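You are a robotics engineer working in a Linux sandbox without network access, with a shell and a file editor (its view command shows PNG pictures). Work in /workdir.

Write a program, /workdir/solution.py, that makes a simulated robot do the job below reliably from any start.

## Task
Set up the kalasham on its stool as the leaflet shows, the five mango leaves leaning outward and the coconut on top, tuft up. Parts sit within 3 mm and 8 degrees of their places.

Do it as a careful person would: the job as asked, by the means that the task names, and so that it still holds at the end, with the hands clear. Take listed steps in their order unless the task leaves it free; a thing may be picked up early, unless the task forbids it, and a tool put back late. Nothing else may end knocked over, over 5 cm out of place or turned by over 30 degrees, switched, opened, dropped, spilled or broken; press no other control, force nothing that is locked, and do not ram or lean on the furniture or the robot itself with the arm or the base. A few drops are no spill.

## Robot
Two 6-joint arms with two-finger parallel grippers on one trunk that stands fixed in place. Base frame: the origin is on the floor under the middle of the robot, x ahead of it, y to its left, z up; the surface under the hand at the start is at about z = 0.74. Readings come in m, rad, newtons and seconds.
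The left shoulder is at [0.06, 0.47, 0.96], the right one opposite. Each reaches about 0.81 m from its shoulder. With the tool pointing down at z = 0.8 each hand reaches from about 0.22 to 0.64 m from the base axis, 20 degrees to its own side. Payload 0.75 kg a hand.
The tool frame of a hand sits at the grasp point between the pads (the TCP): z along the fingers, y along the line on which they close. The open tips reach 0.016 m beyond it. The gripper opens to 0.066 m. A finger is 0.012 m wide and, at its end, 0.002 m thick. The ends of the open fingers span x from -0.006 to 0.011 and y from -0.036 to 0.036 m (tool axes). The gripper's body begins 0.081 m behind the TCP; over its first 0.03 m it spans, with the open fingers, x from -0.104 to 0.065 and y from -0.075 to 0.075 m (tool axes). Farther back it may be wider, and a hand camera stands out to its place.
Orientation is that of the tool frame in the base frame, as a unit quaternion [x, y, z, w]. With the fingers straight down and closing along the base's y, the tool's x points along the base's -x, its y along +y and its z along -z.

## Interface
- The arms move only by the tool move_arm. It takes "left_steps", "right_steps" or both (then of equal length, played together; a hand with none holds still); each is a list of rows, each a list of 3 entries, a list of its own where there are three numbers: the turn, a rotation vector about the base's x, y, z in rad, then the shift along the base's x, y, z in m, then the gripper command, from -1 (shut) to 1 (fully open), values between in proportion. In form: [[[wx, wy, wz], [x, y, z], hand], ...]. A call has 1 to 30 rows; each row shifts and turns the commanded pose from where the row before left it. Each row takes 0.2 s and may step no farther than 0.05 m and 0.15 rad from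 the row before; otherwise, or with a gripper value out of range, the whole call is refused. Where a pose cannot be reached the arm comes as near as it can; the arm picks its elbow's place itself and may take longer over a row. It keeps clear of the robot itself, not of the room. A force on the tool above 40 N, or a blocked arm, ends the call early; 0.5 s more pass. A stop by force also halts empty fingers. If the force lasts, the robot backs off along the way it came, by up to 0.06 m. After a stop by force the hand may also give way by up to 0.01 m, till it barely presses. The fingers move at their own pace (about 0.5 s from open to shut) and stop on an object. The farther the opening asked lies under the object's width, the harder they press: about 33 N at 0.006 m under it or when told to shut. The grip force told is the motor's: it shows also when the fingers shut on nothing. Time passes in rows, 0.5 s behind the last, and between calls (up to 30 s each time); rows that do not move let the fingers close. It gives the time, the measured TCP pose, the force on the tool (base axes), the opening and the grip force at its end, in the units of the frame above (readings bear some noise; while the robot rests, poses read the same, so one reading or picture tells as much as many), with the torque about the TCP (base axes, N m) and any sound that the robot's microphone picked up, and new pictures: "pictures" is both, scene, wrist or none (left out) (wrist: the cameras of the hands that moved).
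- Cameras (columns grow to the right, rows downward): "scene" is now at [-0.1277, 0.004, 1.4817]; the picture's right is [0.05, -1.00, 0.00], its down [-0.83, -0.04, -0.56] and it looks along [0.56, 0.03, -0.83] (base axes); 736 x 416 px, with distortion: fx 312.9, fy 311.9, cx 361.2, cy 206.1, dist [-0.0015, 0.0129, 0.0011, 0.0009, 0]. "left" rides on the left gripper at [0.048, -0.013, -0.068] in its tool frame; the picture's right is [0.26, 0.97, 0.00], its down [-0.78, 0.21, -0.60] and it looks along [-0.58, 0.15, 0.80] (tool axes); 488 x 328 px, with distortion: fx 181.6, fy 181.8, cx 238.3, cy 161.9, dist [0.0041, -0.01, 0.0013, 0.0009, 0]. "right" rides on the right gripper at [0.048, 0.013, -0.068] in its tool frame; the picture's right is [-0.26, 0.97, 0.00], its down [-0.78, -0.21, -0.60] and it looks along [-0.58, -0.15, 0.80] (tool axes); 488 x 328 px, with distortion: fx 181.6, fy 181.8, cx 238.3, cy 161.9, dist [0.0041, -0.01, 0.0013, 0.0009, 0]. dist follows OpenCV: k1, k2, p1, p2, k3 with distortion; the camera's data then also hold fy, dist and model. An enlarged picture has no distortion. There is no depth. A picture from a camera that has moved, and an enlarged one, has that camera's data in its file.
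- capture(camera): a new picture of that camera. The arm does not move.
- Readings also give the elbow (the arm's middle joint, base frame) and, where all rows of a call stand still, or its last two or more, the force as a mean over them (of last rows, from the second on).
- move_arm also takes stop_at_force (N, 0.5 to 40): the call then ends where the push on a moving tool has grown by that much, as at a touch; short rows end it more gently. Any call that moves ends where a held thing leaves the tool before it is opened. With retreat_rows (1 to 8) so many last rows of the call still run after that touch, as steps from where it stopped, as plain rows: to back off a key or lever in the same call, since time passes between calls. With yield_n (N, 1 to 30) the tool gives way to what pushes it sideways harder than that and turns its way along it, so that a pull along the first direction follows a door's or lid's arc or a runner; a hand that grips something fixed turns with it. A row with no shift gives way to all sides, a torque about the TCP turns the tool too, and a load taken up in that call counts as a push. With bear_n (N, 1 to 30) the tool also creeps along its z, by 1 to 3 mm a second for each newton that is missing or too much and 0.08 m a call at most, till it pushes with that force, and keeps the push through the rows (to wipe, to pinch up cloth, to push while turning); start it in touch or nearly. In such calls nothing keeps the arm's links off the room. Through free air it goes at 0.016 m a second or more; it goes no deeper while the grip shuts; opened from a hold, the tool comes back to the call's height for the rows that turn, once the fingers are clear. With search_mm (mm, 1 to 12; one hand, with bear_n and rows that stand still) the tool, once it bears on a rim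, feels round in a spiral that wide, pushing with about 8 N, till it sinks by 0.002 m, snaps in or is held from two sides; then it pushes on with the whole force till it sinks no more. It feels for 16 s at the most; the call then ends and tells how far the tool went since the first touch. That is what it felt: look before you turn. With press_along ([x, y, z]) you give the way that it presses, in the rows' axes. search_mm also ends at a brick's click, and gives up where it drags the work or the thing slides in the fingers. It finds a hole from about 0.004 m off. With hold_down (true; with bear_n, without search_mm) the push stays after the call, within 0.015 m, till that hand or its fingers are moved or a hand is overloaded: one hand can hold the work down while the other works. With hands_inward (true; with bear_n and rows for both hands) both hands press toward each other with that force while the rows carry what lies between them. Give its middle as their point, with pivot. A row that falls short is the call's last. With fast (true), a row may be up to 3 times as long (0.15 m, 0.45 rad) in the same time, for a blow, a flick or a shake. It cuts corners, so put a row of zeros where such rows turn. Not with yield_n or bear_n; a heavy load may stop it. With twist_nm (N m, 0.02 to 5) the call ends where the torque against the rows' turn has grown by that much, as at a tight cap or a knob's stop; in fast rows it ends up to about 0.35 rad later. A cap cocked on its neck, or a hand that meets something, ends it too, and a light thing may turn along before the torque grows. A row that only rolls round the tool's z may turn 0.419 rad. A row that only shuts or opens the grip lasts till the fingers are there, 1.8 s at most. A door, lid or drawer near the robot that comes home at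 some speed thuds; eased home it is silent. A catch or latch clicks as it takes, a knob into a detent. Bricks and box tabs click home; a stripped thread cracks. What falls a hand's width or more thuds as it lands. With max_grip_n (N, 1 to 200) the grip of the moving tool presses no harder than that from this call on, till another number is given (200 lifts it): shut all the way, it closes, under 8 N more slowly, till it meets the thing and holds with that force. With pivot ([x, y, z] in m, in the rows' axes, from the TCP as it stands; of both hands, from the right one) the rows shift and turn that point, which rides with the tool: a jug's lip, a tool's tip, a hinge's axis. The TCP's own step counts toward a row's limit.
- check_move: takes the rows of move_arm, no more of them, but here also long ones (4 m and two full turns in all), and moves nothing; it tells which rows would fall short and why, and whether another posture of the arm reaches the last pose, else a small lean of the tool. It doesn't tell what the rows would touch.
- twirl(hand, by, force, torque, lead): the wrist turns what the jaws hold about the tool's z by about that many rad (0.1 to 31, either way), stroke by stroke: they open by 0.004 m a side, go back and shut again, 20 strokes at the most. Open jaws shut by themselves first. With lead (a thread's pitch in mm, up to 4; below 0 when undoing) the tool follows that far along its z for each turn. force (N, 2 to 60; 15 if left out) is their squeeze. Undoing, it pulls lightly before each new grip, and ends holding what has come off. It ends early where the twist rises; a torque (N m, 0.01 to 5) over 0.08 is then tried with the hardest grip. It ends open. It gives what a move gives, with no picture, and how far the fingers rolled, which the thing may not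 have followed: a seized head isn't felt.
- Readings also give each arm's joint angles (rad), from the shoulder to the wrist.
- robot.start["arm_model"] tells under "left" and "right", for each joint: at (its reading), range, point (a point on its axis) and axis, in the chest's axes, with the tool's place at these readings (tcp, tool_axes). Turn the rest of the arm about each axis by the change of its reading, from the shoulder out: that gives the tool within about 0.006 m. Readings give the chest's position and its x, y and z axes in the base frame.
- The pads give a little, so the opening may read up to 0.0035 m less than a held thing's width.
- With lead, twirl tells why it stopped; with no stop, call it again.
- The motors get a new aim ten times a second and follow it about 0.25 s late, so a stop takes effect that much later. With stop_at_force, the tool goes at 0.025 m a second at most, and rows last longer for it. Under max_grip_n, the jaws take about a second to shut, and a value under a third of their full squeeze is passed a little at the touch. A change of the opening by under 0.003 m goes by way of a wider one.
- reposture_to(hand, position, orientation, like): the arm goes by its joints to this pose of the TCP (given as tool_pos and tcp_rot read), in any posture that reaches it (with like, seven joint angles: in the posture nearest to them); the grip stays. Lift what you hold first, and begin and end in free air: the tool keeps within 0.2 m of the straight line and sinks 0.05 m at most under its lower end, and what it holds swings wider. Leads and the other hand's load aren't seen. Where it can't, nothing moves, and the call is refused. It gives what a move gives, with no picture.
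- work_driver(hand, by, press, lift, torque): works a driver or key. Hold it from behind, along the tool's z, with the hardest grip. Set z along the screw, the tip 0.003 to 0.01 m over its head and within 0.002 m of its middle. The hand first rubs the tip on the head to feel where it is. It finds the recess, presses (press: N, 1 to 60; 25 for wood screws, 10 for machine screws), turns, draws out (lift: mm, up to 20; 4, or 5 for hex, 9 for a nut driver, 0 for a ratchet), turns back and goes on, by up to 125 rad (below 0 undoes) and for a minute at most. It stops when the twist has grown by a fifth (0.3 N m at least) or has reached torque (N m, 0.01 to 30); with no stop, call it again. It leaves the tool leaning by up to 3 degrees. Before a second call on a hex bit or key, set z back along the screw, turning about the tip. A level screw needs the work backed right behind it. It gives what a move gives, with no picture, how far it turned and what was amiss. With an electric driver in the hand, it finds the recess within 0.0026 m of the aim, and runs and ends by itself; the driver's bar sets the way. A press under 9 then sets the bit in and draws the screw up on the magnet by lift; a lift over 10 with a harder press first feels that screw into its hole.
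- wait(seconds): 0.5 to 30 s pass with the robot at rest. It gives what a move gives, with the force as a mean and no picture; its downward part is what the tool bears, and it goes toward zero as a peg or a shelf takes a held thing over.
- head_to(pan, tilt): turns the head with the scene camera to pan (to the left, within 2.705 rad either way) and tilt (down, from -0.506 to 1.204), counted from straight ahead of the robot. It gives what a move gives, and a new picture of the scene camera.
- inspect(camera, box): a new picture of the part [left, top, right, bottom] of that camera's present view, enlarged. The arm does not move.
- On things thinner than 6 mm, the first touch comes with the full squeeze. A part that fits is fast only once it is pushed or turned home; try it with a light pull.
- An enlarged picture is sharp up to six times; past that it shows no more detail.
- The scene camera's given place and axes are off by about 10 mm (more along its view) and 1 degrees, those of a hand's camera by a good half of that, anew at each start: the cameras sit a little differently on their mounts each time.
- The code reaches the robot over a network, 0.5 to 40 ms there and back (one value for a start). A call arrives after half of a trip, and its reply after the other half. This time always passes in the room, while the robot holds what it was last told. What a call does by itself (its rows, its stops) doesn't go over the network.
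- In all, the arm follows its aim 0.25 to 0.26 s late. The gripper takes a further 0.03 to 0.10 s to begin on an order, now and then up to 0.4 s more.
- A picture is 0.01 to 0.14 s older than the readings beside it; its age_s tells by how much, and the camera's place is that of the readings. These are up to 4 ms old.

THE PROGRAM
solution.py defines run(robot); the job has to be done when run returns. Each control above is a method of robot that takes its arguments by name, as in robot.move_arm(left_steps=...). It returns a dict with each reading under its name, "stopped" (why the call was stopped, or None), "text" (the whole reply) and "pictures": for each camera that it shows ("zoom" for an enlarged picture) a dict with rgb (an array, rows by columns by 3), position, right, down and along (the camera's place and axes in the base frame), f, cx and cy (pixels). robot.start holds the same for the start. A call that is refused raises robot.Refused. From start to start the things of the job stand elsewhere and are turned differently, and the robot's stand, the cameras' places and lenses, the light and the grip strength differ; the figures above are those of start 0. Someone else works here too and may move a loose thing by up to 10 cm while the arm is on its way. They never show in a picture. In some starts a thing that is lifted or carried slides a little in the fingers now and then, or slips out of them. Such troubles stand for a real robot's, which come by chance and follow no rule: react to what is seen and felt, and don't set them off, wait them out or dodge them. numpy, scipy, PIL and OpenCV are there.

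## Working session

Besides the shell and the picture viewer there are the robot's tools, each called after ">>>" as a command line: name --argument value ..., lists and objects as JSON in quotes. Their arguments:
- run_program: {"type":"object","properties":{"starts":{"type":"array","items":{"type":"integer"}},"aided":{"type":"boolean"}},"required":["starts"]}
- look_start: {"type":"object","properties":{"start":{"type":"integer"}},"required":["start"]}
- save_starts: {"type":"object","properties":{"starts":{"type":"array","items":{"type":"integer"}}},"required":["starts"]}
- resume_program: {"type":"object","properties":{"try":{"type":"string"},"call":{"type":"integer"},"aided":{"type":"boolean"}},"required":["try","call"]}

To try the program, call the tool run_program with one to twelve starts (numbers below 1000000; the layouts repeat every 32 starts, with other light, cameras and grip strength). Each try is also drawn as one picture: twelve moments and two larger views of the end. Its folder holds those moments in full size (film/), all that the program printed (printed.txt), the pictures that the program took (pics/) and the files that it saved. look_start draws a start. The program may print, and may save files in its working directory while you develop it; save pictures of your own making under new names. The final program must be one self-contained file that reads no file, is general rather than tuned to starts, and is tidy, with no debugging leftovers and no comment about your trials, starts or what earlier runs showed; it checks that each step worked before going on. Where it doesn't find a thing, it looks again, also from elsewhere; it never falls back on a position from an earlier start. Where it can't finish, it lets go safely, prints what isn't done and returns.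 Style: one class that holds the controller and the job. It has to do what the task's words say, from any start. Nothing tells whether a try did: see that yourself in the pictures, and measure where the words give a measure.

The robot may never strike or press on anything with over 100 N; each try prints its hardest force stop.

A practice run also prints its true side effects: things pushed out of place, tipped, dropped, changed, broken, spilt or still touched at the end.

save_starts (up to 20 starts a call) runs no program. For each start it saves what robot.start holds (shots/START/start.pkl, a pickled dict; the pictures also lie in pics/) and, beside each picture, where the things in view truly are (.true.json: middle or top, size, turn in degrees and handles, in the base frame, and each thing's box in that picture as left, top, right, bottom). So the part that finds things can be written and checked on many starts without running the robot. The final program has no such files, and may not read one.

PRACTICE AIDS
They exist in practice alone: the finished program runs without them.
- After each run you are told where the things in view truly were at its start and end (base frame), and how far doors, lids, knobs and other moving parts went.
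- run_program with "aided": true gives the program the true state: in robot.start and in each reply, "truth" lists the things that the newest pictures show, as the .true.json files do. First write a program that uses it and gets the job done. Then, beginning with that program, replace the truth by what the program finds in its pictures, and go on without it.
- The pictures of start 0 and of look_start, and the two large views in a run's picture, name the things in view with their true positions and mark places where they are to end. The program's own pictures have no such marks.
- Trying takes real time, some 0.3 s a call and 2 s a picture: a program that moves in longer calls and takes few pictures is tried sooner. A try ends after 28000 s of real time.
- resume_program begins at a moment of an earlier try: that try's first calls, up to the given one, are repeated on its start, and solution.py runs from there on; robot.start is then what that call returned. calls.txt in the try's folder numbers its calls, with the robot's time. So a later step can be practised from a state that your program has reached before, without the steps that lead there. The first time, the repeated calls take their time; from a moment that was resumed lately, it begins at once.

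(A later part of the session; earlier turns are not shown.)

```bash
cd /workdir && cat src/m_core.py src/n_route.py src/q_plan.py
```

```text
# ---------------------------------------------------------------- the controller and the job

class Setback(Exception):
    """A step didn't work out; the job looks again and goes on from what it sees."""


class Kalasham:
    """Builds the kalasham: it looks, plans, moves, and checks each step in its pictures."""

    patience = 30

    def __init__(self, robot):
        self.robot, self.reply = robot, robot.start
        self.random = np.random.default_rng(1)
        self.lens = {name: robot.start['pictures'][name] for name in ('scene',) + HANDS}
        self.mount = {hand: inverse(self.read_frame(hand)) @ camera_frame(self.lens[hand]) for hand in HANDS}
        self.nominal = {hand: make_arm(hand, self.mount[hand]) for hand in HANDS}
        self.arm = dict(self.nominal)
        self.head = camera_frame(self.lens['scene'])
        self.opening = {hand: WIDEST for hand in HANDS}
        self.held, self.idle_force = dict.fromkeys(HANDS), dict.fromkeys(HANDS, 0)
        self.wanted, self.drag, self.aim = {}, {}, {}
        for hand in HANDS:
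            self.start_over(hand)
        self.shapes = make_shapes()
        self.grasps = {kind: make_grasps(kind, self.shapes[kind]) for kind in SEATS}
        self.at = dict(trunk=np.eye(4))
        self.white, self.astray = {}, dict(stool=np.zeros(3))
        self.done, self.placings = [], dict.fromkeys(PARTS, 0)
        self.tried, self.misses, self.blanks = [], [], []
        self.relays, self.crowds = {}, {}
        self.clearings, self.ready = 0, False

    # ------------------------------------------------------------ readings and motion

    def read_frame(self, hand):
        return frame(Rotation.from_quat(self.reply[hand + '_tcp_rot']).as_matrix(), self.reply[hand + '_tool_pos'])

    def posture(self, hand, read=None):
        """The motor angles, from the tool's frame as it is read, which is finer than the joint readings."""
        joints = np.delete(self.reply[hand + '_joint angles'], 2) * np.where([1, 0, 0, 1, 0, 1], -SIDE[hand], 1)
        if abs(joints[4]) < 0.1:
            return joints
        read = self.read_frame(hand) if read is None else read
        return joints + wrap(postures(self.nominal[hand], read, np.sign(joints[4])) - joints)

    def tool(self, hand):
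        """Where the tool really is."""
        return linkage(self.arm[hand], self.posture(hand))[0]

    def width(self, hand):
        return self.reply[hand + '_grip_width']

    def empty(self, hand):
        """Whether the fingers are shut on nothing: on the thinnest blade they press harder than on each other."""
        return self.width(hand) < EMPTY and self.reply[hand + '_finger_force'] < 1.13 * self.idle_force[hand]

    def reach(self, hand, T):
        """The posture for a tool frame."""
        q = postures(self.arm[hand], T)
        if np.min(slack(q)) < -0.05:
            raise Setback(f'the {hand} hand cannot reach there')
        return q

    def asked(self, hand, q):
        """The frame to ask for, so that the soft joints come to a posture."""
        arm = self.nominal[hand]
        return linkage(arm, q + FRICTION * self.drag[hand] + SAG * levers(arm, q, -0.1 * UP))[0]

    def start_over(self, hand):
        """Takes the arm's present posture for the one that it was sent to."""
        self.wanted[hand], self.drag[hand] = self.posture(hand), np.zeros(6)
        self.learn(hand, 0)

    def learn(self, hand, share):
        """Allows for a share of the last miss in the moves that follow."""
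        self.aim[hand] = self.asked(hand, self.wanted[hand] + share * (self.posture(hand) - self.wanted[hand]))

    def play(self, hand, way, still=0, **options):
        """Sends postures as rows, one each, and then rows that stand still."""
        grip = float(np.clip(2 * self.opening[hand] / WIDEST - 1, -1, 1))
        rows = []
        for q in way:
            self.drag[hand] = np.clip(self.drag[hand] + (q - self.wanted[hand]) / 0.004, -1, 1)
            last, T = self.aim[hand], self.asked(hand, q)
            self.wanted[hand], self.aim[hand] = q, T
            turn, shift = rotvec(T[:3, :3] @ last[:3, :3].T), (T - last)[:3, 3]
            count = int(max(length(turn) / 0.148, length(shift) / 0.049)) + 1
            rows += [[(turn / count).tolist(), (shift / count).tolist(), grip]] * count
        rows += [[[0, 0, 0], [0, 0, 0], grip]] * still
        for first in range(0, len(rows), 30):
            try:
                self.reply = self.robot.move_arm(**{hand + '_steps': rows[first:first + 30]}, **options)
            except self.robot.Refused as refusal:
                self.start_over(hand)
                raise Setback(f'a move of the {hand} arm was refused') from refusal
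            if self.reply['stopped'] or 'out of reach' in self.reply['text']:
                self.start_over(hand)
                if 'left the tool' in self.reply['text']:
                    self.held[hand] = None
                raise Setback(f'the {hand} arm stopped: {self.reply["stopped"] or "out of reach"}')

    def paced(self, hand, corners, pace=1.0):
        """Postures a row apart along a way from the last one through the corners, eased at both ends."""
        corners = np.vstack([self.wanted[hand], corners])
        fine = np.vstack([np.linspace(a, b, 24, endpoint=False) for a, b in zip(corners, corners[1:])] + [corners[-1]])
        T = linkage(self.nominal[hand], fine)[0]
        turn = length(rotvec(T[1:, :3, :3] @ np.swapaxes(T[:-1, :3, :3], 1, 2)))
        cost = np.max([length(np.diff(T[:, :3, 3], axis=0)) / 0.04, turn / 0.13,
                       np.abs(np.diff(fine, axis=0)).max(1) / 0.16], 0) / pace
        done = np.r_[0, np.cumsum(cost + 1e-9)]
        count = int(np.ceil(done[-1] + 0.7))
        shares = np.minimum(0.5 + 0.5 * np.minimum(np.arange(count), np.arange(count)[::-1]), 1)
        shares = shares if shares.sum() >= done[-1] else np.r_[shares[:1], 1, shares[1:]]
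        at = np.cumsum(shares) / shares.sum() * done[-1]
        return np.column_stack([np.interp(at, done, column) for column in fine.T])

    def move(self, hand, corners, pace=1.0, still=0):
        self.play(hand, self.paced(hand, corners, pace), still)

    def glide(self, hand, *frames, pace=0.15, still=1):
        """Moves the tool slowly and straight through frames near by."""
        self.move(hand, self.reach(hand, np.array(frames)), pace, still)

    def miss(self, hand, goal, point):
        """How far a point that rides with the tool is from where a tool frame would have it."""
        return carry(self.tool(hand), point) - carry(goal, point)

    def settle(self, hand, goal, onward, point=FINGERTIP, limit=0.8 * MM):
        """Brings the tool exactly to a frame, each joint running up the way that it will go on."""
        q, line = self.reach(hand, goal), unit((onward - goal)[:3, 3])
        run_up = np.where(self.reach(hand, onward) > q, -RUN_UP, RUN_UP)
        sideways = self.across(hand, q, q + run_up, point, line)
        run_up = run_up * np.clip(6 * MM / sideways, 0.6, 1)
        for attempt in range(6):
            way = list(self.paced(hand, q + run_up, 0.4))
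            self.play(hand, way + [q + run_up * share for share in (1, 0.65, 0.3, 0)], still=2)
            off = self.miss(hand, goal, point)
            if length(off - 0.6 * line * (off @ line)) < limit * (1 + attempt / 8):
                break
            self.learn(hand, 1 if attempt == 0 else 0.6)

    def across(self, hand, a, b, point, line):
        return length(np.cross(np.diff(carry(linkage(self.arm[hand], [a, b])[0], point), axis=0)[0], line))

    def grip(self, hand, opening, **options):
        self.opening[hand] = min(opening, WIDEST)
        self.play(hand, [], still=5, **options)

    # ------------------------------------------------------------ looking

    def eye(self, camera):
        """A view without a picture: what the camera would show now."""
        blind = [part for hand in HANDS for part in self.limbs(hand)[:1 if hand == camera else None]]
        view = dict(lens_view(self.lens[camera], self.head), camera=camera, blind=blind,
                    doubt=VIEW_DOUBT[camera != 'scene'])
        if camera != 'scene':
            view.update(q=self.posture(camera), T=self.tool(camera) @ self.arm[camera]['mount'])
        return view

    def look(self, camera, points=None, box=None):
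        """An enlarged picture that holds the points, as a view from where the camera really is."""
        eye = self.eye(camera)
        size = np.array(eye['rgb'].shape[1::-1])
        if points is not None:
            uv = np.clip(project(eye, points), 0, size)
            half = np.clip(((uv.max(0) - uv.min(0)) / 2 / size).max(), 1 / 12, 0.5) * size
            middle = np.clip((uv.max(0) + uv.min(0)) / 2, half, size - half)
            box = np.r_[middle - half, middle + half]
        box = [int(round(x)) for x in ((0, 0, *size) if box is None else box)]
        picture = self.robot.inspect(camera=camera, box=box)['pictures']['zoom']
        return dict(eye, **lens_view(picture, eye['T']), white=self.white.get(camera))

    def overview(self):
        """The whole work area through the head's camera, put together from enlarged pictures."""
        size = np.array(self.lens['scene']['rgb'].shape[1::-1])
        uv = np.clip(project(self.eye('scene'), WORK_AREA), 0, size)
        tile = size // 4
        counts = np.ceil((uv.max(0) - uv.min(0)) / (tile - 4)).astype(int)
        low = np.minimum(uv.min(0), size - tile)
        high = np.maximum(uv.max(0) - tile, low)
        corners = np.column_stack(combinations(*[np.linspace(*span) for span in zip(low, high, counts)])).astype(int)
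        return dict(mosaic([self.look('scene', box=np.r_[corner, corner + tile]) for corner in corners]), doubt=doubt(0, 0))

    # ------------------------------------------------------------ keeping clear

    def shape(self, name):
        return self.shapes[kind_of(name)]

    def holder(self, name):
        return next((hand for hand in HANDS if self.held[hand] and self.held[hand][0] == name), None)

    def where(self, name):
        """A thing's frame, also while it is held."""
        hand = self.holder(name)
        return self.at[name] if hand is None else self.tool(hand) @ self.held[hand][1]

    def note(self, name, T):
        if kind_of(name) in ('ring', 'marigold') and T[2, 2] < 0:
            T = T @ frame(spin(0, np.pi))
        hand = self.holder(name)
        if hand is None:
            self.at[name] = T
        else:
            self.held[hand] = (name, inverse(self.tool(hand)) @ T)

    def middle(self, name):
        return carry(self.where(name), self.shape(name)['middle'])

    def solids(self, *but):
        """The things that stand or lie somewhere, with their frames."""
        return [(self.shape(name), T) for name, T in self.at.items() if name not in but]

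    def limbs(self, hand, q=None, opening=None):
        """An arm's parts with their frames, the fingers first."""
        T, elbow = linkage(self.arm[hand], self.posture(hand) if q is None else q)
        wrist = carry(T, -WRIST_TO_TCP * UP)
        return [(make_fingers(self.width(hand) if opening is None else opening), T), (make_housing(), T),
                (make_limb(elbow, wrist), np.eye(4)), (make_limb(self.arm[hand]['shoulder'], elbow), np.eye(4))]

    def loads(self, *but):
        """What the hands hold, with its frames."""
        return [(self.shape(held[0]), self.where(held[0])) for held in self.held.values() if held and held[0] not in but]

    def obstacles(self, hand):
        return self.solids() + self.limbs(OTHER[hand]) + self.loads(*(self.held[hand] or ())[:1])

    def clearance(self, hand, q, things, opening=None, carried=None):
        """For each posture, the room that the arm has beyond what it should have."""
        T, elbow = linkage(self.arm[hand], q)
        if opening is None:
            opening = max(self.width(hand), self.opening[hand])
        forearm = np.linspace(elbow, carry(T, -WRIST_TO_TCP * UP), 7, axis=-2)
        free = np.minimum(gripper_room(T, opening, things), room(forearm, things, 0.08).min(-1) - 0.05)
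        if carried is not None:
            free = np.minimum(free, room(carry(T @ carried[1], self.shape(carried[0])['sparse']), things).min(-1) - 4 * MM)
        return free

    def sway(self, hand, a, b, q):
        """How far postures tip the tool beyond what the change from posture a to b calls for."""
        a, b, q = (linkage(self.arm[hand], posture)[0][..., 2, :3] for posture in (a, b, q))
        return (angle(q, a) + angle(q, b) - angle(a, b)) / 2

    def route(self, hand, goal, sway):
        """Corners of a clear way to a posture on which the tool sways no more than so far, or None."""
        arm, start, things = self.arm[hand], self.posture(hand), self.obstacles(hand)
        least = min(self.clearance(hand, np.array([start, goal]), things, carried=self.held[hand]).min() - 2 * MM, 0)

        def clear(a, b):
            """Only near its ends may the way be as tight as they are."""
            q = np.linspace(a, b, int(travel(a, b) / 0.012) + 2)
            needed = np.minimum(least + 0.15 * np.minimum(travel(q, start), travel(q, goal)), 10 * MM)
            return self.sway(hand, start, goal, q).max() < sway and all(
                (self.clearance(hand, q[part], things, carried=self.held[hand]) >= needed[part]).all()
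                for part in (slice(1, None, 5), slice(None)))

        if clear(start, goal):
            return [goal]
        reached = ([[start]], [[goal]])
        for attempt in range(160):
            mine, theirs = reached[attempt % 2], reached[1 - attempt % 2]
            way = mine[self.random.integers(len(mine))] if attempt > 40 else mine[0]
            step = self.random.normal([0, -0.3, 0, 0, 0, 0], [0.12, 0.15, 0.25, 0.2, 0.25, 0.2])
            step += self.random.uniform(0, 0.3) * (rest_posture(hand) - way[-1])
            via = np.clip(way[-1] + step * self.random.uniform(0.4, 1 + attempt / 60), LOWEST, HIGHEST)
            if sway < np.pi:
                last, T = linkage(arm, [way[-1], via])[0]
                via = postures(arm, frame(spin(2, self.random.normal(0, 0.5)) @ last[:3, :3], T[:3, 3]))
            if slack(via) < 0 or not clear(way[-1], via):
                continue
            mine.append(way + [via])
            for rest in sorted(theirs, key=lambda other: travel(other[-1], via))[:3]:
                if clear(via, rest[-1]):
                    corners = way + [via] + rest[::-1]
                    return (corners[::-1] if attempt % 2 else corners)[1:]
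        return None

    def go(self, hand, goal, still=0):
        """Takes an arm to a posture, round whatever is in the way; a heavy load stays as upright as it can."""
        if travel(goal, self.wanted[hand]) < 1e-3 and not still:
            return
        heavy = self.held[hand] and self.held[hand][0] in HEAVY
        for sway in (14 * DEG, 28 * DEG, 4) if heavy else (4,):
            corners = self.route(hand, goal, sway)
            if corners is not None:
                self.move(hand, corners, 0.7 if self.held[hand] else 1.0, still)
                return self.learn(hand, 0.5) if still else None
        raise Setback(f'no clear way for the {hand} arm')

    def rest(self, hand):
        """Takes an arm out of the way, without tipping what it holds."""
        if not self.held[hand]:
            return self.go(hand, rest_posture(hand))
        tool, spots = self.tool(hand), self.random.uniform((0.28, 0.2, 0.92), (0.5, 0.45, 1.05), (400, 3))
        R = spin(2, self.random.normal(0, 1, len(spots))) @ tool[:3, :3]
        q = postures(self.arm[hand], frame(R, spots * [1, SIDE[hand], 1]))
        q = q[slack(q) > 0.1]
        q = q[np.argsort(travel(q, self.wanted[hand]))[:40]]
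        q = q[self.clearance(hand, q, self.obstacles(hand), carried=self.held[hand]) > 13 * MM]
        self.go(hand, q[0] if len(q) else rest_posture(hand), still=3)

    def viewpoints(self, hand, target, near, far, lowest, count=1500):
        """Postures within reach from which a hand's camera sees a point ahead of its fingers."""
        rise, distance = self.random.uniform(lowest, 85 * DEG, count), self.random.uniform(near, far, (count, 1))
        out = heading(self.random.uniform(0, 2 * np.pi, count)) * np.cos(rise)[:, None] + np.sin(rise)[:, None] * UP
        R = axes(-out, self.random.standard_normal((count, 3))) @ spin(0, -self.random.uniform(12, 24, count) * DEG)
        q = postures(self.arm[hand], frame(R, target + out * distance) @ inverse(self.arm[hand]['mount']))
        return q[slack(q) > 0.08]

    # ------------------------------------------------------------ planning

    def seats(self, name):
        """The frames that a part may have in its place; a support that isn't in its own counts as being there."""
        kind, support = kind_of(name), SEATS[kind_of(name)].support
        base = self.at[support] if support in ['stool'] + self.done else self.seats(support)[0]
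        base = base @ frame(p=SEATS[kind].height * UP)
        if kind == 'leaf':
            taken = [self.at[other][:3, 3] for other in self.done if other in LEAVES and other != name]
            return np.array([T for T in base @ SOCKETS if all(length(T[:3, 3] - p) > 25 * MM for p in taken)])
        # One socket is to face the robot, as nearly as can be with a leaf pointing to a side of the stool.
        ahead = spin(2, np.pi + wrap(bearing(self.at['stool'][:3, 0]), 18 * DEG))
        return frame(ahead @ symmetries(kind)[:, :3, :3], base[:3, 3])

    def next_seats(self, name):
        """The seats to choose from now: the far sockets come first, as other leaves would bar the way to them."""
        seats = self.seats(name)
        far = (seats[:, 0, 3] > self.at['stool'][0, 3] + 20 * MM) & (name in LEAVES)
        return seats[far] if far.any() else seats

    def seat_for(self, name):
        """The seat that is nearest to a part as it is now."""
        seats, T = self.seats(name), self.where(name)
        if name == 'collar':
            seats = seats[0] @ frame(spin(2, np.arange(20) * 18 * DEG))
        seat = seats[length((seats - T).reshape(-1, 16)).argmin()]
        if kind_of(name) in ('leaf', 'collar'):
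            return seat
        return frame(swing(T[:3, 2], seat[:3, 2]) @ T[:3, :3], seat[:3, 3])

    def round_neck(self, name):
        """Whether a part is the marigold and lies or hangs round the pot's neck."""
        return name == 'marigold' and name in self.at and max(np.divide(self.misfit(name)[:2], (15, 28))) < MM

    def ease(self, hand, ways, things, opening, graze=0):
        """What it costs the tool to pass each row of frames: infinite where joints or room don't allow it.

        With graze, so much of the room may be missing, at a high cost."""
        q = postures(self.arm[hand], np.stack(ways, 1))
        spare = np.minimum(slack(q).min(1), 0.9 - np.ptp(q, axis=1).max(1))
        free, opening = np.where(spare > 0.04, 1.0, -1.0), np.broadcast_to(opening, len(q))
        for key in range(len(ways)):
            live = np.flatnonzero(free > -graze)
            free[live] = np.minimum(free[live], self.clearance(hand, q[live, key], things, opening[live]))
        tight = np.exp(-np.abs(free) / (2.5 * MM)) + (free < 0) * (6 - free / (0.3 * MM))
        return np.where(free > -graze, np.exp(-np.abs(spare) / 0.15) + tight, np.inf)

    def placing(self, hand, name, holds, widths, goals=None):
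        """The cost of setting a part down, for each way to hold it and each goal (its seats if none are given)."""
        seat = SEATS[kind_of(name)]
        hover, drop = (seat.hover, seat.drop) if goals is None else (10 * MM, 0)
        goals = self.next_seats(name) if goals is None else goals
        tools = raised(goals @ holds[:, None], drop).reshape(-1, 4, 4)
        ways = [tools, raised(tools, hover - drop), raised(tools, hover - drop + 30 * MM), back(tools, 20 * MM),
                back(tools, 45 * MM)]
        opening = np.repeat(np.minimum(widths + 10 * MM, WIDEST), len(goals))
        return self.ease(hand, ways, self.solids(name), opening).reshape(len(holds), len(goals))

    def carrying(self, hand, name, start, tools):
        """The cost of carrying a part from postures to tool frames."""
        end = postures(self.arm[hand], tools)
        return 0.3 * travel(start, end) + (3 * self.sway(hand, start, end, (start + end) / 2) if name in HEAVY else 0)

    def relaying(self, hand, name):
        """For each grasp of a leaf in a hand, the cost of having it seated by way of the other hand."""
        grasps = self.grasps['leaf']
        if hand not in self.relays:
            direct = grasps['cost'] + self.placing(OTHER[hand], name, grasps['at'], grasps['width']).min(1)
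            good = np.flatnonzero(direct < np.inf)
            good = good[np.argsort(direct[good])][::len(good) // 40 + 1]
            self.crowds.update({i: crowding(grasps, grasps['at'][i], grasps['width'][i]) for i in good if i not in self.crowds})
            self.relays[hand] = np.min([np.full(len(direct), DETOUR + 2)] + [direct[i] + self.crowds[i] for i in good], 0)
        return DETOUR + self.relays[hand]

    def best_grasp(self, name, T, hands=HANDS, loyalty=0.3):
        """The cost, hand and grasp to take a part at a frame; best is one that can seat it without a change of grip."""
        kind, shape = kind_of(name), self.shape(name)
        grasps = askew(shape, self.grasps[kind], T) if kind == 'leaf' else all_round(kind, self.grasps[kind], T)
        things = self.solids(name) + [(shape, T)]
        tools, best = T @ grasps['at'], (np.inf, None, None)
        for failed in self.tried:
            grasps['cost'] = grasps['cost'] + 1.5 * np.exp(-length(tools[:, :3, 3] - failed[:3, 3]) / (15 * MM)
                                                           - angle(tools[:, :3, 2], failed[:3, 2]) / (30 * DEG))
        for hand in hands:
            ways = [back(tools, far) for far in (0, 10 * MM, 25 * MM, STANDOFF)]
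            cost = self.ease(hand, ways, things, grasps['opening'], 2.5 * MM)
            if self.round_neck(name):
                level = raised(self.seat_for(name), 4 * MM) @ grasps['at']
                cost += self.ease(hand, [level, back(level, 25 * MM)], self.solids(name), grasps['opening'], 2.5 * MM)
            lifted = postures(self.arm[hand], raised(tools, rise(kind, T)))
            live = np.flatnonzero((cost < np.inf) & (slack(lifted) > 0.04))
            if not len(live):
                continue
            usable = subset(grasps, live)
            _, first, like = np.unique(usable['number'], return_index=True, return_inverse=True)
            onward = self.placing(hand, name, usable['holds'][first], usable['width'][first])[like]
            onward += self.carrying(hand, name, lifted[live, None], self.next_seats(name) @ usable['holds'][:, None])
            onward = np.minimum(onward.min(1), self.relaying(hand, name)[usable['base']] if kind == 'leaf' else DETOUR)
            way = travel(postures(self.arm[hand], back(tools[live], STANDOFF)), self.wanted[hand])
            cost = cost[live] + usable['cost'] + onward + loyalty * way
            if cost.min() < best[0]:
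                best = (cost.min(), hand, subset(usable, cost.argmin()))
        return best

    def foreseen(self, name, T):
        """The cost of taking a part at a frame once the stack has been built up to it."""
        present = self.at
        coming = [part for part in PARTS[:4] if part not in self.done and stage(part) < stage(name)]
        self.at = dict(present, **{part: self.seats(part)[0] for part in coming})
        try:
            return self.best_grasp(name, T, loyalty=0)[0]
        finally:
            self.at = present

    def soon_barred(self, name):
        """Whether a leaf lies where it is much easier to take now than it will be beside the stack."""
        if 'collar' in self.done or name not in self.at or length(self.middle(name) - self.at['stool'][:3, 3]) > 0.2:
            return False
        later = self.foreseen(name, self.at[name])
        return later > 11 and self.best_grasp(name, self.at[name], loyalty=0)[0] < later - 3

    def meeting(self, giver):
        """A posture in which a hand can pass on the leaf that it holds, and the other hand's grasp; or None."""
        (name, G), taker = self.held[giver], OTHER[giver]
        grasps, giving = self.grasps['leaf'], inverse(G)
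        cost = grasps['cost'] + crowding(grasps, giving, self.width(giver))
        cost += np.minimum(self.placing(taker, name, grasps['at'], grasps['width']).min(1), self.relaying(taker, name))
        grasps, cost = subset(grasps, np.argsort(cost)[:24]), np.sort(cost)[:24]
        spots = self.random.uniform((0.33, -0.3, 0.86), (0.55, 0.3, 1.0), (5000, 3))
        spots = spots[length((spots - self.at['stool'][:3, 3])[:, :2]) > 0.17]
        R = Rotation.from_quat(self.random.standard_normal((len(spots), 4))).as_matrix()
        frames = frame(R, spots - R @ self.shape(name)['middle'])
        frames = frames[slack(postures(self.arm[giver], frames @ giving)) > 0.15]
        mine, theirs = postures(self.arm[giver], frames @ giving), postures(self.arm[taker], frames[:, None] @ grasps['at'])
        total = (cost + np.exp(-slack(theirs) / 0.15) + (np.exp(-slack(mine) / 0.15) + 2 * frames[:, 2, 3]
                                                         + 0.3 * travel(mine, self.wanted[giver]))[:, None])
        for i, j in zip(*np.unravel_index(np.argsort(total, None)[:60], total.shape)):
            grasp, tool = subset(grasps, j), frames[i:i + 1] @ giving
            taking = frames[i:i + 1] @ grasp['at']
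            if (total[i, j] + self.ease(taker, [taking, back(taking, STANDOFF)], self.solids() + self.limbs(giver, mine[i])[2:], WIDEST)
                    + self.ease(giver, [tool, back(tool, STANDOFF)], self.solids(), WIDEST))[0] < np.inf:
                return mine[i], dict(grasp, holds=grasp['at'])
        return None

    def spare_place(self, hand):
        """A frame on the felt at which a hand can set its load down and it can be taken up better; or None."""
        name, G = self.held[hand]
        shape, board = self.shape(name), self.at['board']
        R = spin(2, np.arange(12) * 30 * DEG) @ spin(1, RESTS[kind_of(name)][0][0] * DEG)
        if name == 'coconut':
            goals = frame(R, self.at['stand'][:3, 3] - 6 * MM * UP)
            cost, = self.placing(hand, name, inverse(G)[None], np.array([self.width(hand)]), goals)
            if cost.min() < np.inf:
                return goals[cost.argmin()]
        if name in ('ring', 'marigold'):
            R = np.vstack([R, R @ spin(0, np.pi)])
        poses = [self.where(name)[:3, :3]] + [spin(0, roll * DEG) @ R[0] for roll in (35, -35, 70, -70) if name in LEAVES]
        askew = np.repeat([0, 2], [len(R), 12 * len(poses)])
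        R = np.vstack([R] + [R[:12] @ R[0].T @ pose for pose in poses])
        x, y = combinations(np.linspace(-0.12, 0.12, 7), np.linspace(-0.34, 0.34, 18))
        spots = carry(board, np.column_stack([x, y, 0 * x]))
        disc = np.vstack([circle(shape['reach'] * share, 5 * MM, 16)[0] for share in (0.2, 0.5, 0.8)])
        spots = spots[room(spots[:, None] + disc, self.solids(*FURNITURE), 0.05).min(1) > 12 * MM]
        heights = -((shape['skin'] - shape['middle']) @ R[:, 2].T).min(0)
        goals = frame(R, spots[:, None] + heights[:, None] * UP - R @ shape['middle']).reshape(-1, 4, 4)
        cost = self.placing(hand, name, inverse(G)[None], np.array([self.width(hand)]), goals).reshape(len(spots), -1) + askew
        usable = np.flatnonzero(cost.min(1) < np.inf)
        near = length(spots[usable] - self.at['stool'][:3, 3]) + self.random.uniform(0, 0.12, len(usable))
        options = [(cost[i].min(), goals[i * len(R) + cost[i].argmin()]) for i in usable[np.argsort(near)[:10]]]
        return min(options, key=lambda option: option[0] + self.foreseen(name, option[1]), default=(0, None))[1]
```

```bash
cd /workdir && cat src/p_look.py src/g_grasps.py src/b_arm.py src/z_run.py
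```

```text
    # ------------------------------------------------------------ finding and measuring

    def ground(self):
        return [(self.shape(name), self.at[name]) for name in ('table', 'board', 'rack', 'stand', 'stool')]

    def veiled(self, views, *but):
        """The views with all that could hide something in them but the named things."""
        things = self.solids(*FURNITURE, *but) + self.loads(*but)
        return [dict(view, blind=view['blind'] + things) for view in views]

    def looks(self, posts, points):
        """Views from posts: cameras, each with a posture that its hand is to take first, or with None."""
        views = [self.look(camera, points) for camera, q in posts if q is None]
        for hand, q in sorted([post for post in posts if post[1] is not None],
                              key=lambda post: travel(post[1], self.wanted[post[0]])):
            if travel(q, self.wanted[hand]) > 1e-3:
                self.go(hand, q, still=3)
            views.append(self.look(hand, points))
        return views

    def views(self, cameras, points, *but):
        return self.veiled([self.look(camera, points) for camera in cameras], *but)

    def extent(self, name, margin=10 * MM):
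        P = carry(self.where(name), self.shape(name)['sparse'])
        return np.vstack([P + margin * way for way in np.vstack([np.eye(3), -np.eye(3)])])

    def measure(self, spreads, views, tries=4, others=()):
        """Fits things (name: doubt) to views and notes those that are there. Gives the worth of each fit.

        A fit that suits one view alone counts for less, and is sought again along that view's line of sight.
        Last, other frames are tried for the first thing."""
        parts, best = [(self.shape(name), self.where(name), spread) for name, spread in spreads.items()], None
        shape, T, spread = parts[0]
        for attempt in range(tries + len(others)):
            parts[0] = (shape, T, spread * (1 + attempt / 3))
            if attempt >= tries:
                parts[0] = (shape, others[attempt - tries], doubt(2.5 * MM, 5 * DEG))
            elif attempt % 2:
                surest = views[np.argmax([match * min(count, 25) for match, count in best[0]['per_view']])]
                sight = np.r_[unit(carry(T, shape['middle']) - surest['T'][:3, 3]), 0, 0, 0]
                parts[0] = (shape, best[0]['T'], 0.7 * spread + np.outer(sight, sight) * 4 * MM)
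            results, moved = fit(parts, views, seed=attempt)
            results = [rated(kind_of(name), self.shape(name), result, moved) for name, result in zip(spreads, results)]
            matches = sorted(match for match, count in results[0]['per_view'] if count > 20)
            results[0]['worth'] *= np.interp(([1] + matches)[-2:][0], [0.25, 0.5], [0.7, 1])
            if best is None or results[0]['worth'] > best[0]['worth']:
                best = results
            if best[0]['worth'] > 0.6:
                break
        for name, result in zip(spreads, best):
            if result['worth'] > SURE:
                self.note(name, result['T'])
        return [result['worth'] for result in best]

    def see(self, views, kind, near=None, least=0.4):
        """Notes the loose parts of a kind that views show, in place of those they should have shown. Gives their names."""
        loose = [name for name in PARTS if kind_of(name) == kind and name not in self.done and not self.holder(name)]
        former = [self.at.pop(name) for name in loose
                  if name in self.at and (near is None or kind != 'leaf' or length(self.middle(name) - near) < 0.09)]
        missing = [name for name in loose if name not in self.at]
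        known = self.solids(*FURNITURE) + self.loads()
        found = find(views, kind, self.shapes[kind], len(missing), known, self.ground(), self.at['board'], near, former,
                     least, [spot for sought, spot in self.blanks if sought == kind])
        for name, result in zip(missing, found):
            self.note(name, result['T'])
        return missing[:len(found)]

    def survey(self, view, kinds=('coconut', 'pot', 'collar', 'marigold', 'ring', 'leaf')):
        """Notes the loose parts in an overview, the plain ones first, so that no look-alike takes their place."""
        view = dict(view, T=self.head, white=self.white['scene'])
        for kind in [kind for kind in kinds if kind == 'leaf' or not self.see([view], kind, least=0.62)]:
            self.see([view], kind)

    def furnish(self, view):
        """Notes the board, and what stands by it, from the head's overview."""
        view = dict(view, T=self.head)
        view['white'] = table_white(view)
        board = None if view['white'] is None else guess_board(view)
        if board is None:
            raise Setback('the board is not in sight')
        (result,), _ = fit([(self.shapes['board'], board, doubt([4 * MM, 4 * MM, 0], [0, 0, DEG]))], [view])
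        board = result['T']
        self.at.update(board=board, table=board, wall=board, rack=board, stand=board @ frame(p=(0.08, 0.31, 0.009)),
                       leaflet=guess_leaflet(view, board))
        for camera in ('scene',) + HANDS:
            white = table_white(view if camera == 'scene' else lens_view(self.lens[camera], camera_frame(self.lens[camera])), board)
            self.white[camera] = self.white.get('scene', view['white']) if white is None else white

    def prepare(self):
        """Finds the board and the stool, calibrates on it and finds the parts."""
        for hand in HANDS:
            self.rest(hand)
            self.grip(hand, 0)
            self.idle_force[hand] = self.reply[hand + '_finger_force']
            self.grip(hand, WIDEST)
        view = self.overview()
        self.furnish(view)
        stool = guess_stool(view)
        if stool is None:
            raise Setback('the stool is not in sight')
        self.at['stool'] = stool
        if not self.calibrate():
            raise Setback('the cameras could not be calibrated on the stool')
        self.furnish(view)
        self.at['stool'] = self.squared(self.at['stool'], view)
        self.survey(view)
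        self.ready = True

    def squared(self, stool, view):
        """The stool's frame turned by whole dots, so that it suits the stool's sides."""
        best = best_turn(self.shapes['stool'], stool, np.arange(4) * 22.5, [dict(view, T=self.head)])['T']
        turn = bearing((inverse(stool) @ best)[:3, 0])
        return stool @ frame(spin(2, turn - wrap(turn, 22.5 * DEG)))

    def follow_stool(self):
        """Measures the stool again, looks for it if it has been moved, and takes what stands on it along."""
        old, level = self.at['stool'], doubt([2.5 * MM, 2.5 * MM, 0], [0, 0, 1.5 * DEG])
        if self.measure({'stool': level}, self.views(['scene'], self.extent('stool', 15 * MM), 'stool'))[0] < SURE:
            view = self.overview()
            stool = guess_stool(view)
            if stool is None:
                raise Setback('the stool is not in sight')
            stool = self.squared(stool, view)
            turn = wrap(bearing(stool[:3, 0]) - bearing(old[:3, 0]), 90 * DEG)
            self.at['stool'] = frame(spin(2, turn) @ old[:3, :3], np.r_[stool[:2, 3], old[2, 3]])
            for name in self.done:
                self.at[name] = self.at['stool'] @ inverse(old) @ self.at[name]
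            self.measure({'stool': level}, self.views(['scene'], self.extent('stool', 15 * MM), 'stool'))

    def look_down(self, spot, face=None):
        """Views of a place on the table: from the nearer hand if one can see it, and from the head.

        The hand looks from above, and a little along the normal of a face; with none, from the head's side."""
        face = unit(np.cross(UP, self.head[:3, 3] - spot)) if face is None else face
        points = spot + box_skin(0, np.array([0.12, 0.12, 0.02]), 1)
        for hand in HANDS:
            self.rest(hand)
        views = [self.look('scene', points)]
        for hand in sorted(HANDS, key=lambda hand: -SIDE[hand] * spot[1]):
            if self.held[hand]:
                continue
            self.opening[hand] = WIDEST
            q = self.viewpoints(hand, spot, 0.18, 0.24, 35 * DEG)[:200]
            q = q[self.clearance(hand, q, self.obstacles(hand)) > 10 * MM]
            eyes = (linkage(self.arm[hand], q)[0] @ self.arm[hand]['mount'])[:, :3, 3]
            others = [thing for thing in self.solids(*FURNITURE) if length(carry(thing[1], thing[0]['middle']) - spot) > 0.04]
            free = room(np.linspace(spot + 20 * MM * UP, eyes, 14), others).min(0)
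            sight = unit(eyes - spot)
            worth = (np.minimum(free, 0.02) * 30 + 2 * sight[:, 2] + 1.5 * np.minimum(np.abs(sight @ face), 0.55)
                     - 0.5 * travel(q, self.wanted[hand]) + self.random.uniform(0, 0.1, len(q)))
            if len(q):
                self.go(hand, q[worth.argmax()], still=3)
                return [self.look(hand, points)] + views
        return views

    def locate(self, name):
        """Looks at a loose part from close by. Gives the names of the parts of its kind that lie there."""
        spot, R = self.middle(name), self.at[name][:3, :3]
        face = R @ np.cross(EY, self.shapes['leaf']['along'][64]) if name in LEAVES else UP
        names = self.see(self.look_down(spot, face), kind_of(name), spot)
        if not names:
            self.blanks.append((kind_of(name), spot))
        return names

    def search(self, name):
        """Looks for a part that isn't where it was: with the head, then along the table with the hands."""
        for hand in HANDS:
            self.rest(hand)
        self.survey(self.overview(), [kind_of(name)])
        for y, x in zip(*combinations((-0.3, -0.45, -0.15, 0.0, 0.15, 0.3, 0.45), (0.09, -0.09))):
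            if any(kind_of(other) == kind_of(name) and other in self.at and other not in self.done for other in PARTS):
                return
            spot = carry(self.at['board'], (x, y, 0))
            self.see(self.look_down(spot), kind_of(name), spot)
        self.blanks.clear()
        raise Setback(f'the {kind_of(name)} is not to be found')

    def insight(self, camera, T, parts, focus, things):
        """What a camera at a frame would tell of where each of the parts (shape, frame) is about a point."""
        view, gains = dict(lens_view(self.lens[camera], T), blind=[]), []
        for shape, at in parts:
            others = before(view, shape, at, things + [part for part in parts if part[1] is not at])
            P, _, normal, _ = outline(view, shape, at, others)
            J = normal_motion(view, P, normal, focus)[:, :3] * np.exp(-length(P - focus) / 0.05)[:, None] * MM
            gains.append(J.T @ J * ((4.8 if camera == 'scene' else 2.7) * facing(view, shape, at)) ** 2)
        return np.array(gains)

    def best_view(self, hand, q, parts, focus, things, near, known=0):
        """Of some postures, one near a given one in which a hand's camera and the head's add most to what is known
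        of parts (shape, frame) about a point. Gives it, and what each of the two cameras tells there."""
        options = []
        for posture in q:
            limbs = self.limbs(hand, posture, self.opening[hand])
            mine = self.insight(hand, limbs[0][1] @ self.arm[hand]['mount'], parts, focus, things + limbs[:1])
            head = self.insight('scene', self.head, parts, focus, things + limbs)
            cost = blur(known + mine + head) + 0.3 * blur(mine) + 0.15 * travel(posture, near)
            options.append((cost, posture, mine, head))
        return min(options, key=lambda option: option[0])[1:]

    def lookouts(self, hand, parts, focus, things, known=0, enough=0.62):
        """Posts that tell where parts (shape, frame) are about a point: the head, and one or two of a free hand.

        One will do if it leaves little enough doubt and isn't alone in showing the first part."""
        self.opening[hand] = WIDEST
        q = self.viewpoints(hand, focus, 0.16, 0.26, 8 * DEG, 3000)[:300]
        q = q[self.clearance(hand, q, things + parts) > 12 * MM]
        eyes = (linkage(self.arm[hand], q)[0] @ self.arm[hand]['mount'])[:, :3, 3]
        in_sight = 20 * room(np.linspace(focus + 0.25 * (eyes - focus), eyes, 12), things).min(0)
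        posts, other, near = [('scene', None)], self.head[:3, 3], self.wanted[hand]
        for _ in range(min(len(q), 2)):
            promise = (np.sin(angle(eyes - focus, other - focus)) + in_sight - 0.3 * travel(q, near)
                       + self.random.uniform(0, 0.3, len(q)))
            near, mine, head = self.best_view(hand, q[np.argsort(-promise)[:12]], parts, focus, things, near, known)
            known, other = known + mine, eyes[travel(q, near).argmin()]
            posts.append((hand, near))
            if blur(known + head) < enough and blur((known - mine + head)[:1]) < 3.4:
                break
        return posts
# ---------------------------------------------------------------- grasps and seats

LEAVES = tuple(f'leaf{number}' for number in range(1, 6))
PARTS = ('ring', 'pot', 'marigold', 'collar') + LEAVES + ('coconut',)
HEAVY = ('pot', 'collar', 'coconut')
FURNITURE = ('table', 'board', 'wall', 'trunk')
# For each part: what it sits on and how high; the heights over its seat at which it is lined up, has to be
# centred and is let go; how far over its seat it may stick and still slide in; how far it may lean as it goes in.
Seat = namedtuple('Seat', 'support height hover entry drop stuck lean')
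SEATS = {kind: Seat(support, *np.array(sizes) * MM, lean * DEG) for kind, support, *sizes, lean in (
    ('ring', 'stool', 4.2, 11, 5, 0, 4.2, 2.0), ('pot', 'stool', 7.4, 13, 1, 0, 2.5, 1.0),
    ('marigold', 'pot', 72.8, 42, 35, 35, 0, 3.0), ('collar', 'pot', 83.4, 20, 2, 0, 2.5, 2.0),
    ('leaf', 'collar', 18.0, 20, 11, 0, 7.5, 2.5), ('coconut', 'collar', 13.0, 14, 1, 0, 2.5, 1.5))}
SOCKETS = frame(spin(2, np.arange(5) * 72 * DEG)) @ frame(p=(44.5 * MM, 0, 0))
FINGERTIP = np.array([3, 0, 16]) * MM
BELLY = 45 * MM * UP
STANDOFF, LIFT = 60 * MM, 60 * MM
DETOUR, FULL_GRIP = 4.0, 200


def kind_of(name):
    return name.rstrip('0123456789')


def stage(name):
    """The step of the leaflet that a part belongs to."""
    return list(SEATS).index(kind_of(name))


def back(T, distance):
    """Tool frames drawn back along their fingers."""
    return T @ frame(p=-distance * UP)


def raised(T, height):
    return shifted(T, height * UP)


def paired(name, shift, turn):
    """The doubts about a part and about what it sits on."""
    support = SEATS[kind_of(name)].support
    return {name: doubt(shift, turn), support: doubt(1.5 * MM, 0.3 * DEG if support == 'stool' else DEG)}


def hanging(name, seat):
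    """Frames in which a part that goes round or into the pot's neck may have caught on its lip."""
    rim, *tilts = dict(marigold=(44, 17, 28), collar=(32, 10)).get(name, (0,))
    return [turned(seat, np.cross(UP, way) * tilt * DEG, seat[:3, 3] + rim * MM * way)
            for tilt in tilts for way in heading(np.arange(10) * 36 * DEG)]


def symmetries(kind):
    """The turns that leave a part looking the same."""
    count = dict(leaf=1, collar=5).get(kind, 24)
    turns = spin(2, np.arange(count) * 2 * np.pi / count)
    return frame(np.vstack([turns, turns @ spin(0, np.pi)]) if kind in ('ring', 'marigold') else turns)


def pinches(kind, shape):
    """Ways to pinch a part (mm, degrees): point, closing line, approach, turns about the closing line,
    depths of the fingertips, width and cost."""
    leans = (0, 15, -15, 30, -30, 42, -42)
    if kind == 'ring':
        return [((32.5 - abs(lean) / 40, lean * (0.115 + abs(lean) / 420), 5), EX, -UP, (lean,), (7, 4), 5 + abs(lean) / 10,
                 (lean / 45) ** 2) for lean in leans]
    if kind == 'pot':
        flare = spin(1, 34 * DEG)
        return ([((0, 0, 84 - turn / 7), EY, EX, (turn,), (4,), 61, 1 + abs(turn) / 30) for turn in (-8, 0, 8, 15, 21)]
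                + [((29.6, 0, 94.6), flare[:, 0], -flare[:, 2], leans[:5], (5, 3), 3, 0)])
    if kind == 'marigold':
        return [((43.8, 0, 0), spin(1, a * DEG)[:, 0], -spin(1, a * DEG)[:, 2], leans, (5, 3), 16, a / 100)
                for a in (0, 10, 20, 45, 60, 70)]
    if kind == 'collar':
        between = heading(36 * DEG)
        return [((44.5, 0, 28), EX, -UP, leans, (6, 3.5), 9, 0), ((44.5, 0, 28), EY, -UP, leans + (55,), (6, 3.5), 14.4, 4.5),
                ((21.4, 0, 6), EX, UP, leans[:5], (6, 3.5), 3, 1), (45 * between + 17.5 * UP, UP, -between, leans[:3], (6,), 3, 1)]
    if kind == 'coconut':
        return [((0, 0, 119), EY, -UP, range(0, 46, 15), (11, 7), 28, 0), ((0, 0, 117), EY, -UP, range(60, 151, 15), (12, 8), 28, 0)]
    found = [((0, 0, 19), EX, EY, (0, 30, -30, 180, 150, 210), (6, 3.5), 3, 1.5),
             ((0, 0, 19), EY, EX, range(-15, 76, 15), (6, 3.5), 8, 1.5),
             ((0, 0, 7), EX, UP, range(-100, 101, 20), (5,), 3, 1.5), ((0, 0, 7), EY, EX, range(135, 346, 15), (5,), 8, 1.5)]
    for i in (28, 56, 84, 112):
        point, along = shape['spine'][i] / MM, shape['along'][i]
        found.append((point, np.cross(along, EY), EY, range(-45, 226, 15), (6, 0, -5), 2, i / 200))
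        if 40 < i < 90:
            found.append((point, EY, np.cross(EY, along), range(-45, 46, 15), (6, 3), 2 * shape['half'][i] / MM, 1.0))
    return found


def make_grasps(kind, shape):
    """Arrays of grasps: "at" (the tool in the part's frame), "opening", "width", "force" and "cost"."""
    rows = []
    for point, closing, approach, turns, depths, width, cost in pinches(kind, shape):
        for turn, depth, roll in zip(*combinations(turns, depths, (1, -1))):
            R = axes(rot(closing * turn * DEG) @ approach, roll * closing)
            opening = min((width + dict(collar=12, pot=12).get(kind, 16)) * MM, WIDEST)
            rows.append((frame(R, np.array(point) * MM + depth * MM * R[:, 2] - R @ FINGERTIP), opening, width * MM,
                         cost + (depths[0] - depth) / 14))
    grasps = dict(zip(('at', 'opening', 'width', 'cost'), map(np.array, zip(*rows))))
    # Squeezed hard by its narrow sides, a leaf's stem would roll over.
    grasps['force'] = np.where((kind == 'leaf') & (grasps['width'] == 8 * MM), 11, FULL_GRIP)
    free = [gripper_room(back(grasps['at'], far), grasps['opening'], [(shape, np.eye(4))]) for far in (0, 20 * MM)]
    return subset(grasps, np.min(free, 0) > 2 * MM * (kind == 'leaf'))


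def subset(grasps, which):
    return {key: column[which] for key, column in grasps.items()}


def rise(kind, T):
    """How far a part is lifted off its place; a coconut that lies is stood up by its tuft."""
    return LIFT + (60 * MM * (1 - T[2, 2]) if kind == 'coconut' else 0)


def swivelled(at, turns, point=FINGERTIP):
    """Tool frames turned about a point that rides with them."""
    R = Rotation.from_rotvec(turns).as_matrix() @ at[:, :3, :3]
    return frame(R, carry(at, point) - R @ point)


def all_round(kind, grasps, T):
    """The grasps of a turned part at a frame with all their like ones; "holds" is the tool's frame once the part is
    lifted, and "number" is the same for those that hold it alike.

    A coconut that lies is taken across its tuft, and swings round between the fingers till it hangs."""
    turns, lies = symmetries(kind), kind == 'coconut' and T[2, 2] < 0.8
    turn, number = combinations(range(len(turns)), range(len(grasps['at'])))
    at = turns[turn] @ grasps['at'][number]
    grasps = dict(subset(grasps, number), at=at, holds=at, number=number)
    if not lies:
        return grasps
    up, line = T[2, :3], at[:, :3, 1]
    hang = np.arctan2(np.cross(up, UP) @ line.T, up[2])
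    holds = swivelled(at, line * (hang - np.clip(hang, -18 * DEG, 18 * DEG))[:, None], FINGERTIP - 9 * MM * UP)
    return subset(dict(grasps, holds=holds, number=np.arange(len(at)), cost=grasps['cost'] + 2 * np.abs(line @ up)),
                  np.abs(at[:, 2, 2]) < 0.55)


def askew(shape, grasps, T):
    """The grasps of a leaf at a frame, also turned about its rib; "base" is the grasp that each comes from.

    Pinched askew, a leaf rolls till it lies flat between the pads; one taken by its rims may also stay as it is.
    In a slot it jams unless it is pulled close to its stem."""
    slotted = T[2, 2] > 0.97
    skew, base = combinations((0,) if slotted else (0, 13, -13, 26, -26, 39, -39, 52, -52), range(len(grasps['at'])))
    grasps = subset(grasps, base)
    tips, faces, rims = carry(grasps['at'], FINGERTIP), np.abs(grasps['at'][:, 1, 1]) < 0.5, grasps['width'] > 20 * MM
    i, stem = cKDTree(shape['spine']).query(tips)[1], tips[:, 2] < shape['spine'][0, 2] + 2 * MM
    rib, rolls = np.where(stem[:, None], UP, shape['along'][i]), rims & (skew != 0)
    at = swivelled(grasps['at'], rib * (skew * DEG)[:, None])
    roll = frame(Rotation.from_rotvec(rib * np.sign(skew)[:, None] * 90 * DEG).as_matrix(), shape['spine'][i])
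    rolled = roll @ shifted(back(grasps['at'], -4 * MM), -shape['spine'][i])
    caught = (shape['half'][i] + np.sign(grasps['at'][:, 1, 2]) * tips[:, 1]) * np.cos(skew * DEG)
    slips = (faces & ~stem) * np.abs(skew) / 26 * (12 * MM / np.maximum(caught, MM)) ** 2
    cost = (skew / 30) ** 2 + 1.8 * rolls + slips + slotted * np.abs(tips[:, 0]) / (3 * MM)
    return subset(dict(grasps, at=at, holds=np.where(rolls[:, None, None], rolled, grasps['at']), base=base,
                       number=np.where(rolls, np.arange(len(at)) + len(at), base), cost=grasps['cost'] + cost,
                       width=np.where(rolls, 2 * MM, grasps['width']), opening=grasps['opening'] + faces * np.abs(skew) * 0.35 * MM),
                  np.where(faces, stem | (caught > 6 * MM), np.abs(skew) < np.where(stem, 40, 30)))


def crowding(grasps, at, width):
    """What it costs to take each grasp of a part that another gripper holds: infinite if they would touch."""
    gripper = [(make_fingers(width + 12 * MM), at), (make_housing(), at)]
    free = np.min([gripper_room(back(grasps['at'], far), grasps['opening'], gripper) for far in (0, 20 * MM)], 0)
    return np.where(free > 4 * MM, np.exp(1 - np.abs(free) / (4 * MM)), np.inf)

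# ---------------------------------------------------------------- arms
# Postures are six motor angles: waist, shoulder, elbow, forearm roll, wrist pitch, wrist roll. An arm is
# a dict of its dimensions; its "errors" say how the real one differs from the one that the readings assume.

HANDS = ('left', 'right')
SIDE = {'left': 1.0, 'right': -1.0}
OTHER = {'left': 'right', 'right': 'left'}
LOWEST = np.array([-2.0, -1.2, 0.42, -2.95, 0.22, -2.95])
HIGHEST = np.array([2.0, 1.245, 2.85, 2.95, 2.1, 2.95])
WRIST_TO_TCP = 0.1997
FLANGE = np.array([[0, 0, 1.0], [0, 1, 0], [-1, 0, 0]])
# Expected size of the errors: joint zeros, shoulder place, link lengths, camera shift, camera turn.
ERROR_SPREAD = np.r_[[0.015] * 3, [0.05] * 3, [4 * MM] * 3, [2 * MM] * 3, [6 * MM] * 3, [0.01] * 3]
# How far the soft joints trail their aim, give way per metre of lever, and must move to slide again.
FRICTION = np.array([4.5, 12, 5, 2, 2, 4]) / 1000
SAG = np.array([0, 50, 25, 120, 50, 0]) / 1000
RUN_UP = np.array([10, 16, 16, 30, 26, 30]) / 1000


def make_arm(hand, mount, errors=np.zeros(len(ERROR_SPREAD))):
    return dict(zero=errors[:6], shoulder=np.array([0.06, 0.47 * SIDE[hand], 0.96]) + errors[6:9],
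                links=np.array([0.06, 0.3, 0.3]) + errors[9:12],
                mount=frame(rot(errors[15:18]) @ mount[:3, :3], mount[:3, 3] + errors[12:15]))


def linkage(arm, q):
    """Tool frames and elbow places for postures."""
    q = np.asarray(q, float) + arm['zero']
    ahead, upper, fore = arm['links']
    waist = spin(2, q[..., 0])
    elbow = arm['shoulder'] + waist @ spin(1, q[..., 1]) @ np.array([ahead, 0, upper])
    forearm = waist @ spin(1, q[..., 1] + q[..., 2] - np.pi / 2)
    hand = forearm @ spin(0, q[..., 3]) @ spin(1, q[..., 4]) @ spin(0, q[..., 5])
    return frame(hand @ FLANGE, elbow + forearm[..., 0] * fore + hand[..., 0] * WRIST_TO_TCP), elbow


def postures(arm, T, flip=1.0):
    """Postures for tool frames, elbow up; a frame out of reach gives a straight elbow."""
    ahead, upper, fore = arm['links']
    long, bend = np.hypot(ahead, upper), np.arctan2(ahead, upper)
    wrist = T[..., :3, 3] - T[..., :3, 2] * WRIST_TO_TCP - arm['shoulder']
    waist = np.arctan2(wrist[..., 1], wrist[..., 0])
    fold = np.arccos(np.clip((length(wrist) ** 2 - long ** 2 - fore ** 2) / (2 * long * fore), -1, 1))
    shoulder = (np.arctan2(length(wrist[..., :2]), wrist[..., 2]) - bend
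                - np.arctan2(fore * np.sin(fold), long + fore * np.cos(fold)))
    M = spin(1, np.pi / 2 - shoulder - fold - bend) @ spin(2, -waist) @ T[..., :3, :3] @ FLANGE.T
    return np.stack([waist, shoulder, fold + bend, np.arctan2(flip * M[..., 1, 0], -flip * M[..., 2, 0]),
                     flip * np.arccos(np.clip(M[..., 0, 0], -1, 1)),
                     np.arctan2(flip * M[..., 0, 1], flip * M[..., 0, 2])], -1) - arm['zero']


def levers(arm, q, point):
    """How fast each joint raises a point of the tool."""
    return (carry(linkage(arm, q + 1e-4 * np.eye(6))[0], point) - carry(linkage(arm, q)[0], point))[:, 2] / 1e-4


def slack(q):
    """How far postures stay inside the working range of the joints (below 0: outside)."""
    return np.minimum(q - LOWEST, HIGHEST - q).min(-1)


def rest_posture(hand):
    return np.array([-0.1 * SIDE[hand], -0.3, 1.6, 0, 1.6, 0])


def travel(a, b):
    """A measure of the way between postures, about in metres."""
    return length((a - b) * [0.5, 0.5, 0.35, 0.12, 0.2, 0.08])




def run(robot):
    job = Kalasham(robot)
    job.work()
    job.finish()
```

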